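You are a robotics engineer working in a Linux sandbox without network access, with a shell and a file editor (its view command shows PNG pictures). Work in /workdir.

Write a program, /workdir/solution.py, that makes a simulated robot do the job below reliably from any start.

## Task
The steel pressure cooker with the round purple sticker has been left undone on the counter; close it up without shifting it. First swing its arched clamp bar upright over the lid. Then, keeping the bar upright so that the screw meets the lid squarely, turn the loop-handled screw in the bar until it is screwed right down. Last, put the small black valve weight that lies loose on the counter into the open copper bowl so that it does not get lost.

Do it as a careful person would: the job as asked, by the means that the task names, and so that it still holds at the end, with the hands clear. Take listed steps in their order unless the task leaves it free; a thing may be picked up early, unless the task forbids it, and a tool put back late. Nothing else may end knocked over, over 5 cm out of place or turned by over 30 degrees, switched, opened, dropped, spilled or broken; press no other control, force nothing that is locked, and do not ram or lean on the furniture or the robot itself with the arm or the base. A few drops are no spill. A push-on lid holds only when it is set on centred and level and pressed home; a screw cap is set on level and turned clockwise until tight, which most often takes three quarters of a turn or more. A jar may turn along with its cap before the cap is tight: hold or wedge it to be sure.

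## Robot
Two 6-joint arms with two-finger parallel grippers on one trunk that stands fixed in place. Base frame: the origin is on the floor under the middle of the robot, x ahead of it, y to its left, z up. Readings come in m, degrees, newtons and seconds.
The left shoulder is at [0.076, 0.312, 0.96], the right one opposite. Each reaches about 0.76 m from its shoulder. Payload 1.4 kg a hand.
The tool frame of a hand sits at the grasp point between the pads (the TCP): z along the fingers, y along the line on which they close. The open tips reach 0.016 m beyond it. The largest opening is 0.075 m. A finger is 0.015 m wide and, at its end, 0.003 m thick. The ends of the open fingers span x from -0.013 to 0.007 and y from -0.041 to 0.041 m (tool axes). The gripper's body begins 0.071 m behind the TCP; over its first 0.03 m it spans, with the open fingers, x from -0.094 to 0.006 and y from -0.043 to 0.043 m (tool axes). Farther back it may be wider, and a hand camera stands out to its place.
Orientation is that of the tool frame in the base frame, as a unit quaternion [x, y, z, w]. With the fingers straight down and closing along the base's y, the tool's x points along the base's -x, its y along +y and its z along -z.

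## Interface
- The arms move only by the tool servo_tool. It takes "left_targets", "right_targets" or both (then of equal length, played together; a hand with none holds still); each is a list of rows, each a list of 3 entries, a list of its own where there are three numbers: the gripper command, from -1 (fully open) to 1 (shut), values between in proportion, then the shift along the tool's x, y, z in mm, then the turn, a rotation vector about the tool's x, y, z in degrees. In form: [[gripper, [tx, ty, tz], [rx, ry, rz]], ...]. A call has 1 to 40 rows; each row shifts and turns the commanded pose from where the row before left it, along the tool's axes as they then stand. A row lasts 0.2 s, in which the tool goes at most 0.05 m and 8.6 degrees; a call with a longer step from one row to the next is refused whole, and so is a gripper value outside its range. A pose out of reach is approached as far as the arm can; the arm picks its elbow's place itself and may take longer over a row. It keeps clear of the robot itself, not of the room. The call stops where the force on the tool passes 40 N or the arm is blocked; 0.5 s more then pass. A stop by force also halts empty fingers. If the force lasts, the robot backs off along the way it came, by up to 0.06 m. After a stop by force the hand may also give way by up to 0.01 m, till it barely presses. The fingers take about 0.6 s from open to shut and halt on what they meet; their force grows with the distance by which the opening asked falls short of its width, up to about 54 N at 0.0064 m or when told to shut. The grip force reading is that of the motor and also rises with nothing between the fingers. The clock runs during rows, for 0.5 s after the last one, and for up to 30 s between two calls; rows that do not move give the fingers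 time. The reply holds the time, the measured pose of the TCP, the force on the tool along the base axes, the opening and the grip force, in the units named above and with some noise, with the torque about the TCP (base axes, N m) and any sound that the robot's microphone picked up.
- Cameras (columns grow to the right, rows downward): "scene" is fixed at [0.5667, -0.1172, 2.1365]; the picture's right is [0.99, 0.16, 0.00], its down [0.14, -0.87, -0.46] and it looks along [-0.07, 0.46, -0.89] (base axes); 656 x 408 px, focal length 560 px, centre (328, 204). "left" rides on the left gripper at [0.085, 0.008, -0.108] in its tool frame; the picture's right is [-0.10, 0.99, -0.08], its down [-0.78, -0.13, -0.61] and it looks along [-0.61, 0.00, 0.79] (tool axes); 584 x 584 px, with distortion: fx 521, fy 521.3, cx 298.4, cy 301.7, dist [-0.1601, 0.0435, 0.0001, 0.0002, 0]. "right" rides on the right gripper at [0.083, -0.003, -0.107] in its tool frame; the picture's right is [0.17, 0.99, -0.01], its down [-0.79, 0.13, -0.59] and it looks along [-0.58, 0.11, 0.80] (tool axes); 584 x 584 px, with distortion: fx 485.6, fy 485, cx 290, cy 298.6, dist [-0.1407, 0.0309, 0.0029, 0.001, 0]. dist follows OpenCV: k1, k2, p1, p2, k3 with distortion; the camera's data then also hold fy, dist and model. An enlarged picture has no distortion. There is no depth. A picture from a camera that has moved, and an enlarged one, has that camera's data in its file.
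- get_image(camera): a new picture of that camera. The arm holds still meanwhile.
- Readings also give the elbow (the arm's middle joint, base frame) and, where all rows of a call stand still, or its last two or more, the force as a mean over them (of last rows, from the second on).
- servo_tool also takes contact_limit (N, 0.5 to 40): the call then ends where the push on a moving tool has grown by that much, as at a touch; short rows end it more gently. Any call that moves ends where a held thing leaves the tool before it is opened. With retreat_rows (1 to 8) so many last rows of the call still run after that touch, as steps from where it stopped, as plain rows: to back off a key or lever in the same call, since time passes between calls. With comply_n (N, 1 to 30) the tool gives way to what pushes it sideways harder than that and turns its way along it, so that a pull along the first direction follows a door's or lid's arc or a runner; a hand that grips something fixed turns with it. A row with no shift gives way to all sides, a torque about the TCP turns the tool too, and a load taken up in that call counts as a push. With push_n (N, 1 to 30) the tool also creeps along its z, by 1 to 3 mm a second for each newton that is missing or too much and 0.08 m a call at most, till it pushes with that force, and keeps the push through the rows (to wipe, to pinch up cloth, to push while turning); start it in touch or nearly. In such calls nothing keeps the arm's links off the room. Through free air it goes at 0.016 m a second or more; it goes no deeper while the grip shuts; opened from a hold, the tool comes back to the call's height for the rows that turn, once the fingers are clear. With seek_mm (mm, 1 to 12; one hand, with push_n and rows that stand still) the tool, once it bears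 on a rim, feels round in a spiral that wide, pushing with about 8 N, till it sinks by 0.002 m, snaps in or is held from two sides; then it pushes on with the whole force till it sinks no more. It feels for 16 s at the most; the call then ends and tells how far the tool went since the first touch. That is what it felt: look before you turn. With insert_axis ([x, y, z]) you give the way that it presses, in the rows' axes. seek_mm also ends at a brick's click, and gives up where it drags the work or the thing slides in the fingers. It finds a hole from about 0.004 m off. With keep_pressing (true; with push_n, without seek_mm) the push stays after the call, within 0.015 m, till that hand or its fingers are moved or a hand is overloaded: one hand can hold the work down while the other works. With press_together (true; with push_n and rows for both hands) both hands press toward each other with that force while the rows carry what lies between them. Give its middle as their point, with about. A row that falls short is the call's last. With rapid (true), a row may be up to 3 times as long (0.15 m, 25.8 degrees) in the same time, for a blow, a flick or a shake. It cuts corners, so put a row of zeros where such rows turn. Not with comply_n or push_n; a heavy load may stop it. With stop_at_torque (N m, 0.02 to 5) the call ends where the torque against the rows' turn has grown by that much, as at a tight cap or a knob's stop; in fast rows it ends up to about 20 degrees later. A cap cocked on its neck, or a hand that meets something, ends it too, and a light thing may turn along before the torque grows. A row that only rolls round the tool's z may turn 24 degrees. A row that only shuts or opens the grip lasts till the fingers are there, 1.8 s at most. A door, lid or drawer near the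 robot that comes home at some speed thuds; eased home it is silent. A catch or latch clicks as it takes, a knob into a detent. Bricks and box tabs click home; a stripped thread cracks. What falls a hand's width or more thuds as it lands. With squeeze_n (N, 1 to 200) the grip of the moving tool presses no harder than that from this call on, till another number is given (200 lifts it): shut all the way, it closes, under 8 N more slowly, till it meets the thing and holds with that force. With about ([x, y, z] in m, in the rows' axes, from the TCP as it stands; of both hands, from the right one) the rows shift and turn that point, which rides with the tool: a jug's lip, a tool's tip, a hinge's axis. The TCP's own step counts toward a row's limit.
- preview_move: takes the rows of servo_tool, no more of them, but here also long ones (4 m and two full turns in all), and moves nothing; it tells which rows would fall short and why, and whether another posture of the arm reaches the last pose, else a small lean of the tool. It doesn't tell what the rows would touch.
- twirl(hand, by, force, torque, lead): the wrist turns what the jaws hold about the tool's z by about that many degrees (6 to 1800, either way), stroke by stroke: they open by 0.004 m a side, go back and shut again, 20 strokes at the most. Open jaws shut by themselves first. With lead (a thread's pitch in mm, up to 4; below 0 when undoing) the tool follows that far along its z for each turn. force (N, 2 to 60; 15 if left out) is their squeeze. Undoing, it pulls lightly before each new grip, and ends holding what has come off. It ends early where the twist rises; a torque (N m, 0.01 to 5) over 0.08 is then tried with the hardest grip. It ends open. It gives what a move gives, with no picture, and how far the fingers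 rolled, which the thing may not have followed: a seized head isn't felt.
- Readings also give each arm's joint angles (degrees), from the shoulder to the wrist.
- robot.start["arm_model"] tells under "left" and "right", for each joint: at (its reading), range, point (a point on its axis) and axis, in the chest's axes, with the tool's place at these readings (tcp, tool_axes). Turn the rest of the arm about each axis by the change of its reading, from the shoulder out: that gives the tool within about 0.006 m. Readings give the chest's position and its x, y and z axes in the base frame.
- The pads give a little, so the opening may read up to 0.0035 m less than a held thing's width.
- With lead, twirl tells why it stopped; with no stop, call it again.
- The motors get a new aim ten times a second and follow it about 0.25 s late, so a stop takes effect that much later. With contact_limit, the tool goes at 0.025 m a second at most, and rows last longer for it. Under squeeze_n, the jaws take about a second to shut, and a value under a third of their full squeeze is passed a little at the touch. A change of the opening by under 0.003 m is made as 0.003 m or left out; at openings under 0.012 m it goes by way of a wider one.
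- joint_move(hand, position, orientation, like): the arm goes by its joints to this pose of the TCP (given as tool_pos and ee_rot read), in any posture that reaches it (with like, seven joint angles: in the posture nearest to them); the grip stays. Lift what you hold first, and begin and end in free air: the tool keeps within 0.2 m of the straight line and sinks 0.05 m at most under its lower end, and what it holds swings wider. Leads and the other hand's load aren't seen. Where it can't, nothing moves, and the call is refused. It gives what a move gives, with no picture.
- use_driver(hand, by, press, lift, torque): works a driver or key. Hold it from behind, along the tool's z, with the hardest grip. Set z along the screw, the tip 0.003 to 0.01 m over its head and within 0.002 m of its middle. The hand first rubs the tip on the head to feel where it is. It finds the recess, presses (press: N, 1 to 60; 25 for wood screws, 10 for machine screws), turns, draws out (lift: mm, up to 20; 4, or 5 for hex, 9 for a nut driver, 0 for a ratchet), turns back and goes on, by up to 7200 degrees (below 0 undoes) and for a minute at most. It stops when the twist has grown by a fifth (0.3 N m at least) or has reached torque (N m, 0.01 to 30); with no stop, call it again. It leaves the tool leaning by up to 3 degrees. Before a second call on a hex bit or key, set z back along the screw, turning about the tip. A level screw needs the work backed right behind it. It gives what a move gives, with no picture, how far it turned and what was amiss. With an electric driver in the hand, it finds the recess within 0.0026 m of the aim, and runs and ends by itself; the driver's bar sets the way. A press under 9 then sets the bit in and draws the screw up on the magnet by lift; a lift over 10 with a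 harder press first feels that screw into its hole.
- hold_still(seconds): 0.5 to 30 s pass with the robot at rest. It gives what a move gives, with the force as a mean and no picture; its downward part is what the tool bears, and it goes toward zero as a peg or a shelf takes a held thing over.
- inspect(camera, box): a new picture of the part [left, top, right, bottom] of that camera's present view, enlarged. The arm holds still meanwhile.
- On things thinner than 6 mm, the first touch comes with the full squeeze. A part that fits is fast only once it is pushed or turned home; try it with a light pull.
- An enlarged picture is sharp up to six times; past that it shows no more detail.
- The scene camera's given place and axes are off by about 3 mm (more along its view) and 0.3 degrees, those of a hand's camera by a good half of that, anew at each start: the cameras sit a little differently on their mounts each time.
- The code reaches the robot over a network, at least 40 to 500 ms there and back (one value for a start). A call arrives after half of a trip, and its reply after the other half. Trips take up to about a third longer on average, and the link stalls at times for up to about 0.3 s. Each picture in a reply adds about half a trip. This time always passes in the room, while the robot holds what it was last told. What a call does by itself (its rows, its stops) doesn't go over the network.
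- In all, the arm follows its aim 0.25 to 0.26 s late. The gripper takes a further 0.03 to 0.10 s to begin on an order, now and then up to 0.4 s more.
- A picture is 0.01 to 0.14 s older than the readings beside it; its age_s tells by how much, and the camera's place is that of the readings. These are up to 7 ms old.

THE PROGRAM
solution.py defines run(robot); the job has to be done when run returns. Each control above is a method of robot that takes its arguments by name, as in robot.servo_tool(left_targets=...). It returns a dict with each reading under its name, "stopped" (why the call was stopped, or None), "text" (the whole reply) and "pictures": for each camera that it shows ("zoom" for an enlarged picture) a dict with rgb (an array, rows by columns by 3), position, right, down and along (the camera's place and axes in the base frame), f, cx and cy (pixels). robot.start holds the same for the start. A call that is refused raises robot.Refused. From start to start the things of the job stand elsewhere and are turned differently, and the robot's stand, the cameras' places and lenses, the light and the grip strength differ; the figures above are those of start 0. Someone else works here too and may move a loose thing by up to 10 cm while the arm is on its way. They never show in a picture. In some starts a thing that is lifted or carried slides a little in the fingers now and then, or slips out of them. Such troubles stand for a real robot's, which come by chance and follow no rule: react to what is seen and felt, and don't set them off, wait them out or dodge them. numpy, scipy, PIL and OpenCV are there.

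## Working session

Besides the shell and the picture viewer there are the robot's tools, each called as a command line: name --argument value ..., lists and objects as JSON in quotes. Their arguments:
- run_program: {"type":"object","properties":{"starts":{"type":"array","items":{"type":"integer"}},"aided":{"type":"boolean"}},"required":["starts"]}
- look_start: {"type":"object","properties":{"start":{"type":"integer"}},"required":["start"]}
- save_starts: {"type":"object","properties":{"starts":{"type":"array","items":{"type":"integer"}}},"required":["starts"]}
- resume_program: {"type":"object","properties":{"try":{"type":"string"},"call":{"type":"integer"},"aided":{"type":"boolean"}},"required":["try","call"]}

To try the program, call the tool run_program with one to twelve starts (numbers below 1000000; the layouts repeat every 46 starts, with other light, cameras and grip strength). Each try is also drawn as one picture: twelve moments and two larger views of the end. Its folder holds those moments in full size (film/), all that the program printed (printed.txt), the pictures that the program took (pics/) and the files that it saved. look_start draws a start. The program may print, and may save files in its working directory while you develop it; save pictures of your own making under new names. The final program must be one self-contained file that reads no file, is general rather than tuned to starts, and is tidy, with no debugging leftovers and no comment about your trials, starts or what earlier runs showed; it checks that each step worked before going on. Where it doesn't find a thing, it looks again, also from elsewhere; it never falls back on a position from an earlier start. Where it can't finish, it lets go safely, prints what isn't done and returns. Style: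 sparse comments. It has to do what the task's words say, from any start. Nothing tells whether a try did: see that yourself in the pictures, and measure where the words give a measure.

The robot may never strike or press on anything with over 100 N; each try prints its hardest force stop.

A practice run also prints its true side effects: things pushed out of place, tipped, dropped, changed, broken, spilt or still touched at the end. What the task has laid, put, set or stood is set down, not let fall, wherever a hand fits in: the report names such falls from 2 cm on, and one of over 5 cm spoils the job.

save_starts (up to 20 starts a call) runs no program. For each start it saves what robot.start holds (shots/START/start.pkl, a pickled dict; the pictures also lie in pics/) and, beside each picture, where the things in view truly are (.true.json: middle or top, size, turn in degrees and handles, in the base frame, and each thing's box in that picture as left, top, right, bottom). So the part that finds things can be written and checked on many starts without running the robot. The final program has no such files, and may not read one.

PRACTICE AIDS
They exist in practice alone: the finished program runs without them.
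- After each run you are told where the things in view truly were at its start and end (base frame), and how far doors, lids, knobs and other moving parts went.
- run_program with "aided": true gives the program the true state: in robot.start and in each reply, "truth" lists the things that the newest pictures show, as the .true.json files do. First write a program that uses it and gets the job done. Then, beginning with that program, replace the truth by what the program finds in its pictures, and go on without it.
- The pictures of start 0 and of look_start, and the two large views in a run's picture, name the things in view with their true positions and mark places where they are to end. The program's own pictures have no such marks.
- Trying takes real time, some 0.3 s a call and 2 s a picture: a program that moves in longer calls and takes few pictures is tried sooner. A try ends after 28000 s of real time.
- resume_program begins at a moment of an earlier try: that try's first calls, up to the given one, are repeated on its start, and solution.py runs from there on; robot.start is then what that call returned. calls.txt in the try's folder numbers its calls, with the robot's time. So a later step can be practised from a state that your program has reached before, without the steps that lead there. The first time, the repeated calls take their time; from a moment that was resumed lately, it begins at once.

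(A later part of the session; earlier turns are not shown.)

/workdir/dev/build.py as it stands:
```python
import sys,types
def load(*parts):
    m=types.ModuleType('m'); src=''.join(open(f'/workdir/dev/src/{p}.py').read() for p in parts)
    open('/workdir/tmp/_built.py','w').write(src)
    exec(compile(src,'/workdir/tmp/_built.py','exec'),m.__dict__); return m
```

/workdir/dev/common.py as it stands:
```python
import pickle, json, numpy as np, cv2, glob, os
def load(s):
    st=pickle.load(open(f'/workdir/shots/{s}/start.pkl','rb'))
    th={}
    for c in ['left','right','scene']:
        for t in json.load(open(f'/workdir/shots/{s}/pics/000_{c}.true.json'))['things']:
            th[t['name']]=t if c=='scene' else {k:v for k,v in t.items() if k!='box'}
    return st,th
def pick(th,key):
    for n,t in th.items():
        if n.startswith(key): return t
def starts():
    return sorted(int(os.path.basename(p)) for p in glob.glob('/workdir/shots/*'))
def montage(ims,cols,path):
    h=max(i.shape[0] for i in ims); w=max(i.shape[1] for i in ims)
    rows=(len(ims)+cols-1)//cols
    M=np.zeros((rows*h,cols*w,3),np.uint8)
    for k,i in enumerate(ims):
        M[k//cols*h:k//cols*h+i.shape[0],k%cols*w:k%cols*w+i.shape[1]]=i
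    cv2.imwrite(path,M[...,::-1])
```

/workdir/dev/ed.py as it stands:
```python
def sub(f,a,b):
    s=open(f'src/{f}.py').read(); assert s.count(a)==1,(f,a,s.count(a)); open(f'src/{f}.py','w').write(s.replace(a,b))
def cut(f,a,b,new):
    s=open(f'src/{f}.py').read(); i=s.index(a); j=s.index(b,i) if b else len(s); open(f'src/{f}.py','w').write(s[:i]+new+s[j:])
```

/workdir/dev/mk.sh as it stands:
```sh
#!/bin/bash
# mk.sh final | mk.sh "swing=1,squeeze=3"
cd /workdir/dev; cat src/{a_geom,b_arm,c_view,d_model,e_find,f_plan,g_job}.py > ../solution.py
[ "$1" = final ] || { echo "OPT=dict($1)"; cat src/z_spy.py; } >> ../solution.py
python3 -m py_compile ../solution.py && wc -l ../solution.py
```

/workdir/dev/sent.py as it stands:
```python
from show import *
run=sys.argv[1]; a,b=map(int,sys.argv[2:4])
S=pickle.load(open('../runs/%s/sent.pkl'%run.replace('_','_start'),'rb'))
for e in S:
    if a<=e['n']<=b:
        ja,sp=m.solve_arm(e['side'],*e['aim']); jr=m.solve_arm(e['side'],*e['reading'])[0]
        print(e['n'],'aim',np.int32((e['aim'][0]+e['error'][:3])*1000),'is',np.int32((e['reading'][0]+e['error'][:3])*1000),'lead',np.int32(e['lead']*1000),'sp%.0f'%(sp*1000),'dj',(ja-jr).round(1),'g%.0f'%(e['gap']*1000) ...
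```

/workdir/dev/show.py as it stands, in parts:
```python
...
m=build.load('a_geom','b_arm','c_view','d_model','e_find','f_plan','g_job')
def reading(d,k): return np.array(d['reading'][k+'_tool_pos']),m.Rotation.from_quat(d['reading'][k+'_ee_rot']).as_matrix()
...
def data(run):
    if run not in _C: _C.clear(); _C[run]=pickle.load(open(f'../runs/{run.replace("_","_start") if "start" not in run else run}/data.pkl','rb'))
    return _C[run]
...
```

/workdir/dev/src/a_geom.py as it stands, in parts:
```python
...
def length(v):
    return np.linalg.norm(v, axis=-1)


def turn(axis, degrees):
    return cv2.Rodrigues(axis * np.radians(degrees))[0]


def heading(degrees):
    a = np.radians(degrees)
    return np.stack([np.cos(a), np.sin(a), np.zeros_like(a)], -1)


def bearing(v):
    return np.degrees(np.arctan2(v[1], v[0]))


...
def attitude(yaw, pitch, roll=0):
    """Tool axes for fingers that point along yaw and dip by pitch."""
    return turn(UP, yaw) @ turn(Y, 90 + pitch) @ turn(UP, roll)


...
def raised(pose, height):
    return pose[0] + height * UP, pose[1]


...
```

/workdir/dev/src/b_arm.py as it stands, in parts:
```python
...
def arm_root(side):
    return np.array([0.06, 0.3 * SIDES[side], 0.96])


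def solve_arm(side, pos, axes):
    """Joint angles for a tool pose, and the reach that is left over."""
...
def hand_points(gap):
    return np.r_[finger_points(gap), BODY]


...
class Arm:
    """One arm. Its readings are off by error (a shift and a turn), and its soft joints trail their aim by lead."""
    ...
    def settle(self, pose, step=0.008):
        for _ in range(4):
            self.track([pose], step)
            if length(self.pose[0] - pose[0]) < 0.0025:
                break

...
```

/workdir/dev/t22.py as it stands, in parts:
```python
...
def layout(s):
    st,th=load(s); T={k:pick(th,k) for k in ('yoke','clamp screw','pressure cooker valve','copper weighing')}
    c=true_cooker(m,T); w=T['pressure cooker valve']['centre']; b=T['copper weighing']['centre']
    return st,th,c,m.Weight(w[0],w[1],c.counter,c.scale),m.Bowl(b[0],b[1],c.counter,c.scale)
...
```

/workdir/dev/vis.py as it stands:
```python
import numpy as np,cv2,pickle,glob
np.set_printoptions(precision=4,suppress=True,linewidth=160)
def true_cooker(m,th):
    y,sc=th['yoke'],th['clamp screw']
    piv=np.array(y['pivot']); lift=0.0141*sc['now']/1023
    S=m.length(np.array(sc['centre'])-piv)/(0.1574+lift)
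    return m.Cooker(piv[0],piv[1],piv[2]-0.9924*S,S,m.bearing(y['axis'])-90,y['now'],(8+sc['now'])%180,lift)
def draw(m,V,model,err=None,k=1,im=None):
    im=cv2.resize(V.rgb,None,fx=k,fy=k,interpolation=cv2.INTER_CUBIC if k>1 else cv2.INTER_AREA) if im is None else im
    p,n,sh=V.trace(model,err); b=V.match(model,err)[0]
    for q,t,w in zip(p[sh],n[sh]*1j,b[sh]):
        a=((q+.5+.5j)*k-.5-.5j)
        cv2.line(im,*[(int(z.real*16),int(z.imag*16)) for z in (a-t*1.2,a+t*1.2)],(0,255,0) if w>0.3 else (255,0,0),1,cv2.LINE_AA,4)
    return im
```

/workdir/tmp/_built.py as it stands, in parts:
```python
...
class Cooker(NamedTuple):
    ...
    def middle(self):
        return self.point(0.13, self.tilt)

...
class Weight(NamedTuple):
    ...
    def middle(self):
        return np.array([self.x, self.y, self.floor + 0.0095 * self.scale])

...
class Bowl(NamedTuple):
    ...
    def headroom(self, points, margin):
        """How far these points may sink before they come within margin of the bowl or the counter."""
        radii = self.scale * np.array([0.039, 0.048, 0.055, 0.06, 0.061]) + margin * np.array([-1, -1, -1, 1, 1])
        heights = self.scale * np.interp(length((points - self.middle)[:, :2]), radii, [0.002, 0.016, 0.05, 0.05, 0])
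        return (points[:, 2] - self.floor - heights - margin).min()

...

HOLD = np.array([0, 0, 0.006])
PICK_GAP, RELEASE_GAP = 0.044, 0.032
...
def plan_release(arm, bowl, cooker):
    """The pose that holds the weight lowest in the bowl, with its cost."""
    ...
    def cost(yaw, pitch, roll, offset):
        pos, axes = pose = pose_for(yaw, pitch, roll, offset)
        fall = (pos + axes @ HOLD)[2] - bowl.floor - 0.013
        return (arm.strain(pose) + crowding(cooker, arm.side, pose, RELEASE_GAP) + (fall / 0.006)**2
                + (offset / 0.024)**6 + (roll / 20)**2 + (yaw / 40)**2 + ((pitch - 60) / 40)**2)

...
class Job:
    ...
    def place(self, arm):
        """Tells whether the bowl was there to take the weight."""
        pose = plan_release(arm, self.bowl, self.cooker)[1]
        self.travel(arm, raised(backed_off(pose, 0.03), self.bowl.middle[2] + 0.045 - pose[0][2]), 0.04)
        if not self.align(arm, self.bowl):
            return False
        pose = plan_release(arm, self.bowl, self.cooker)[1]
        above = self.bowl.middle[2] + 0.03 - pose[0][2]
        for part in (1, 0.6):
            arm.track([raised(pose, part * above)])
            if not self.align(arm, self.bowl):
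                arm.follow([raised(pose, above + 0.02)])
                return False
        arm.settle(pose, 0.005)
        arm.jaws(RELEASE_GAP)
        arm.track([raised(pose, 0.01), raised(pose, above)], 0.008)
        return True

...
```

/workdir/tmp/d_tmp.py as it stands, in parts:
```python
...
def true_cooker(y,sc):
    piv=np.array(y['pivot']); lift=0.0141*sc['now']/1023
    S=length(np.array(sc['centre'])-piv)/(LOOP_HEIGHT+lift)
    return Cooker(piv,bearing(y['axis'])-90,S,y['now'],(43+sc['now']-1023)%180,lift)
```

```bash
cd /workdir/dev; for r in 016_16 017_45 016_44 017_39 017_32; do n=$(grep " place " ../runs/${r/_/_start}/log.txt | awk '{print $2}'); grep " place " ../runs/${r/_/_start}/log.txt; python3 sent.py $r $((n-6)) $((n-2)); done; cat > t23.py <<'E'
import types
from t22 import *
for s in (16,45,44,39,32):
    st,th,c,w,b=layout(s); u=c._replace(tilt=0,lift=0,loop=8); a=m.Arm(types.SimpleNamespace(start=st),'left'); k,p=m.plan_release(a,b,u)
    print(s,'dist %.3f rim %.3f'%(m.length((b.middle-m.arm_root('left'))[:2]),b.middle[2]),p[0].round(3),m.solve_arm('left',*p)[0].round(),round(m.solve_arm('left',*p)[1],3),(p[0]+p[1]@m.HOLD-b.middle).round(3))
E
python3 t23.py
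```

```text
  place 247  left [15, 62, 22, 27, 92, -2] gap 32.0 True
242 aim [ 745  120 1028] is [ 748  119 1030] lead [ 2  0 -2] sp5 dj [ 0.  -1.4  2.6 -0.4  0.1 -0.2] g21
243 aim [ 740  121 1028] is [ 745  120 1030] lead [-2  0 -2] sp9 dj [ 0.  -1.6  2.6 -0.1  0.1 -0.1] g21
244 aim [ 738  121 1029] is [ 743  121 1030] lead [-4  1 -1] sp10 dj [ 0.1 -1.3  2.   0.1  0.2 -0.1] g21
245 aim [ 738  121 1029] is [ 743  121 1030] lead [-4  0 -1] sp10 dj [ 0.1 -1.3  2.   0.2  0.1 -0.1] g32
  place 258  left [13, 67, 23, 20, 88, 2] gap 31.9 True
252 aim [763 130 978] is [761 131 984] lead [ 1 -1 -4] sp1 dj [ 0.1  1.6 -1.7  0.2  0.2  0.2] g19
253 aim [763 130 976] is [761 131 984] lead [ 2 -1 -5] sp1 dj [ 0.1  1.2 -0.6 -0.7  0.2  0.2] g19
254 aim [764 129 975] is [761 131 984] lead [ 2 -1 -7] sp1 dj [ 0.1  1.5 -1.  -0.4  0.2  0.2] g19
255 aim [764 130 974] is [762 131 981] lead [ 2 -1 -8] sp1 dj [ 0.1  1.5 -1.3 -0.1  0.2  0.2] g19
256 aim [764 130 974] is [765 130 981] lead [ 2 -1 -7] sp1 dj [ 0.1  1.9 -3.2  2.5  0.4  0.2] g32
  place 241  left [-5, 58, 24, 30, 87, 3] gap 31.7 True
235 aim [ 741  368 1033] is [ 739  371 1028] lead [ 1 -1  5] sp1 dj [ 0.2  0.9 -2.4  0.8  0.1  0.3] g20
236 aim [ 741  368 1033] is [ 739  371 1028] lead [ 1 -2  5] sp1 dj [ 0.2  0.9 -2.4  0.8  0.1  0.3] g20
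238 aim [ 745  368 1018] is [ 745  371 1012] lead [ 1 -2  5] sp5 dj [ 0.2 -0.  -1.   0.6 -0.   0.4] g20
239 aim [ 745  368 1018] is [ 745  370 1013] lead [ 0 -2  5] sp5 dj [ 0.2 -0.1 -0.6  0.5  0.1  0.1] g32
  place 242  left [15, 70, 25, 21, 94, -3] gap 31.6 True
236 aim [753 138 933] is [752 137 935] lead [ 0  3 -4] sp1 dj [-0.1  0.4 -0.3 -0.2  0.  -0.1] g18
238 aim [754 136 918] is [754 138 915] lead [ 0  1 -3] sp4 dj [ 0.2 -0.7  1.1 -0.9  0.2  0.2] g18
239 aim [753 132 923] is [753 136 919] lead [ 0 -1  1] sp3 dj [ 0.2 -0.4  0.2 -0.4  0.1  0.3] g18
240 aim [753 132 923] is [754 136 916] lead [ 0 -2  3] sp3 dj [ 0.3 -0.3 -0.8  0.8  0.2  0.3] g32
  place 237  left [12, 75, 22, 14, 91, -1] gap 32.3 True
231 aim [780 154 887] is [781 155 892] lead [ 0  0 -4] sp1 dj [ 0.2  0.5  0.  -0.5  0.5  0. ] g18
232 aim [780 154 887] is [781 154 893] lead [ 0  0 -5] sp1 dj [ 0.1  0.6  0.  -0.4  0.3  0.1] g18
233 aim [780 155 886] is [781 155 893] lead [ 0  0 -5] sp1 dj [ 0.1  0.7  0.  -0.5  0.3  0.1] g18
234 aim [780 155 885] is [781 155 892] lead [ 0  0 -6] sp1 dj [ 0.1  0.7  0.  -0.4  0.3  0.1] g18
235 aim [780 155 885] is [784 154 893] lead [ 0  0 -7] sp1 dj [0.1 0.2 0.  1.4 0.5 0.1] g32
16 dist 0.752 rim 1.016 [0.749 0.114 1.03 ] [ 16.  63.  26.  20.  88. -20.] 0.003 [-0.031  0.008  0.012]
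45 dist 0.765 rim 0.973 [0.765 0.133 0.987] [ 13.  68.  26.  16.  86. -19.] 0.003 [-0.033  0.008  0.012]
44 dist 0.714 rim 1.020 [0.744 0.367 1.019] [-6. 59. 29. 27. 88. -1.] 0.005 [-0.022 -0.002 -0.004]
39 dist 0.748 rim 0.919 [0.76  0.136 0.922] [13. 70. 31. 14. 90.  0.] 0.006 [-0.023  0.005  0.001]
32 dist 0.766 rim 0.885 [0.776 0.157 0.891] [11. 77. 23. 14. 90. -0.] 0.002 [-0.03   0.006  0.004]
```

```bash
cd /workdir/dev; cat > t24.py <<'E'
import types
from t22 import *
for s in (16,45,32):
  st,th,c,w,b=layout(s); straight=m.bearing(b.middle-m.arm_root('left'))
  for hz,gap in ((0.006,.032),(0.010,.032),(0.010,.027)):
    H=np.array([0,0,hz]); pts=np.r_[m.hand_points(gap)-H,m.BALL*0.009]; o=''
    for roll in (0,20,30,40,50,60):
        best=(1,0,0)
        for pitch in np.arange(0,40,1.):
            for off in np.arange(-0.036,0.02,0.003):
                ax=m.attitude(straight,pitch,roll); spot=b.middle+off*b.scale*m.heading(straight); p=spot-b.headroom(spot+pts@ax.T,0.002)*m.UP
                if m.solve_arm('left',p-ax@H,ax)[1]>0.002: best=min(best,(p[2]-b.floor-0.013,pitch,off))
        o+=' r%d: %.0f p%.0f o%.0f |'%(roll,best[0]*1000,best[1],best[2]*1000)
    print(s,hz,gap,o)
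E
python3 t24.py; grep -h -i "fall\|fell" ../runs/01[67]*/printed.txt | head
```

```text
16 0.006 0.032  r0: 49 p20 o-36 | r20: 52 p18 o-30 | r30: 56 p18 o-30 | r40: 58 p19 o-30 | r50: 61 p19 o-30 | r60: 62 p20 o-30 |
16 0.01 0.032  r0: 45 p21 o-36 | r20: 51 p18 o-27 | r30: 54 p18 o-27 | r40: 57 p19 o-27 | r50: 59 p20 o-27 | r60: 60 p21 o-27 |
16 0.01 0.027  r0: 45 p21 o-36 | r20: 50 p20 o-33 | r30: 53 p16 o-18 | r40: 56 p19 o-27 | r50: 57 p20 o-27 | r60: 58 p21 o-27 |
45 0.006 0.032  r0: 49 p20 o-36 | r20: 50 p19 o-33 | r30: 54 p16 o-24 | r40: 56 p20 o-33 | r50: 58 p21 o-33 | r60: 59 p22 o-33 |
45 0.01 0.032  r0: 45 p21 o-36 | r20: 49 p19 o-30 | r30: 52 p18 o-24 | r40: 55 p20 o-30 | r50: 57 p21 o-30 | r60: 58 p22 o-30 |
45 0.01 0.027  r0: 45 p21 o-36 | r20: 48 p19 o-30 | r30: 51 p17 o-21 | r40: 53 p19 o-27 | r50: 55 p20 o-27 | r60: 56 p24 o-36 |
32 0.006 0.032  r0: 38 p25 o-36 | r20: 44 p21 o-24 | r30: 47 p22 o-24 | r40: 50 p19 o-15 | r50: 52 p23 o-24 | r60: 53 p26 o-30 |
32 0.01 0.032  r0: 36 p25 o-33 | r20: 42 p22 o-21 | r30: 46 p22 o-21 | r40: 49 p22 o-21 | r50: 51 p25 o-27 | r60: 52 p26 o-27 |
32 0.01 0.027  r0: 36 p25 o-33 | r20: 41 p22 o-21 | r30: 44 p19 o-12 | r40: 47 p23 o-21 | r50: 49 p22 o-18 | r60: 49 p27 o-27 |
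```

```bash
cd /workdir/dev; cat > t25.py <<'E'
from show import *
import os
for p in sorted(glob.glob('../runs/%s_*'%sys.argv[1])):
    run=os.path.basename(p); D=data(run); L=[d for d in D if 'place' in d['tag'] and 'result' in d]
    if not L: continue
    d=L[-1]; k=d['camera']; pos,R=reading(d,k); e=d['result']; pos=pos+e[:3]; R=m.turn(e[3:],1)@R; w=d['truth']['pressure cooker valve']
    S=pickle.load(open(p+'/sent.pkl','rb')); rel=[i for i,s in enumerate(S) if s['n']>d['n'] and s['grip']<1][0]; dz=S[rel-1]['reading'][0][2]-reading(d,k)[0][2]; end=D[-1]['truth']['pressure cooker valve']
    print(run,'true-est',np.int32(1000*(np.array(w['centre'])-pos-R@m.HOLD)),'tilt',w.get('tilt'),'base above floor at release %.0f'%(1000*(w['centre'][2]+dz-true_cooker(m,d['truth']).counter)),'end',np.int32(1000*(np.array(end['centre'])-d['bowl'][:3])),end.get('tilt'))
print(w)
E
python3 t25.py '01[67]'
```

```text
016_start16 true-est [ -4   0 -10] tilt 17 base above floor at release 55 end [-23   1   3] 82
016_start2 true-est [ 10  11 -13] tilt 29 base above floor at release 32 end [-4 25  7] 80
016_start28 true-est [ -1   0 -11] tilt 3 base above floor at release 13 end [5 7 4] 0
016_start44 true-est [-1  0  0] tilt 10 base above floor at release 42 end [  9 -28  14] 82
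017_start10 true-est [10  0  1] tilt 8 base above floor at release 25 end [40  0 15] 103
017_start20 true-est [  0  -4 -11] tilt 17 base above floor at release 33 end [ 7 -5 13] 82
017_start32 true-est [-7  2 -8] tilt 13 base above floor at release 42 end [13 -7  6] 180
017_start39 true-est [ 0  3 -4] tilt 13 base above floor at release 41 end [16 11 11] 180
017_start45 true-est [-3  4 -7] tilt 16 base above floor at release 49 end [ -7 -30   6] 82
017_start6 true-est [  0   0 -17] tilt 10 base above floor at release 21 end [ 22 -21   7] 103
017_start74 true-est [-3  6 -8] tilt 3 base above floor at release 13 end [ 1 12  4] 0
{'name': 'pressure cooker valve weight', 'centre': [0.471, 0.749, 0.958], 'size': [0.022, 0.022, 0.02], 'yaw': 126.0, 'tilt': 3, 'foot_top_z': [0.947, 0.968], 'n': 261}
```

```bash
cd /workdir/dev; sed -i "s/(w\['centre'\]\[2\]+dz-true_cooker(m,d\['truth'\]).counter))/(w['foot_top_z'][0]+dz-end['foot_top_z'][0])),'foot-hold %.0f'%(1000*(w['foot_top_z'][0]-(pos+R@m.HOLD)[2])),'floor %.0f'%(1000*(end['foot_top_z'][0]-d['bowl'][2]))/; s/^print(w)//" t25.py; python3 t25.py '01[67]'
```

```text
016_start16 true-est [ -4   0 -10] tilt 17 base above floor at release 45 foot-hold -25 floor -13 end [-23   1   3] 82
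016_start2 true-est [ 10  11 -13] tilt 29 base above floor at release 21 foot-hold -29 floor -7 end [-4 25  7] 80
016_start28 true-est [ -1   0 -11] tilt 3 base above floor at release -0 foot-hold -22 floor -6 end [5 7 4] 0
016_start44 true-est [-1  0  0] tilt 10 base above floor at release 34 foot-hold -11 floor -1 end [  9 -28  14] 82
017_start10 true-est [10  0  1] tilt 8 base above floor at release 17 foot-hold -10 floor -0 end [40  0 15] 103
017_start20 true-est [  0  -4 -11] tilt 17 base above floor at release 22 foot-hold -26 floor -3 end [ 7 -5 13] 82
017_start32 true-est [-7  2 -8] tilt 13 base above floor at release 29 foot-hold -20 floor -3 end [13 -7  6] 180
017_start39 true-est [ 0  3 -4] tilt 13 base above floor at release 27 foot-hold -16 floor 3 end [16 11 11] 180
017_start45 true-est [-3  4 -7] tilt 16 base above floor at release 40 foot-hold -20 floor -8 end [ -7 -30   6] 82
017_start6 true-est [  0   0 -17] tilt 10 base above floor at release 14 foot-hold -29 floor -7 end [ 22 -21   7] 103
017_start74 true-est [-3  6 -8] tilt 3 base above floor at release -1 foot-hold -20 floor -5 end [ 1 12  4] 0
```

```bash
cd /workdir/dev; python3 - <<'E'
from ed import *
sub('f_plan','HOLD = np.array([0, 0, 0.006])','HOLD = np.array([0, 0, 0.008])')
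sub('g_job','arm.settle(pose, 0.005)','arm.settle(raised(pose, -0.004), 0.005)')
sub('f_plan','(roll / 20)**2 + (yaw / 40)**2 + ((pitch - 60) / 40)**2)','(roll / 10)**2 + (yaw / 40)**2 + ((pitch - 60) / 40)**2)')
E
./mk.sh "collect=1,attempts=4"
```

```text
1459 ../solution.py
```

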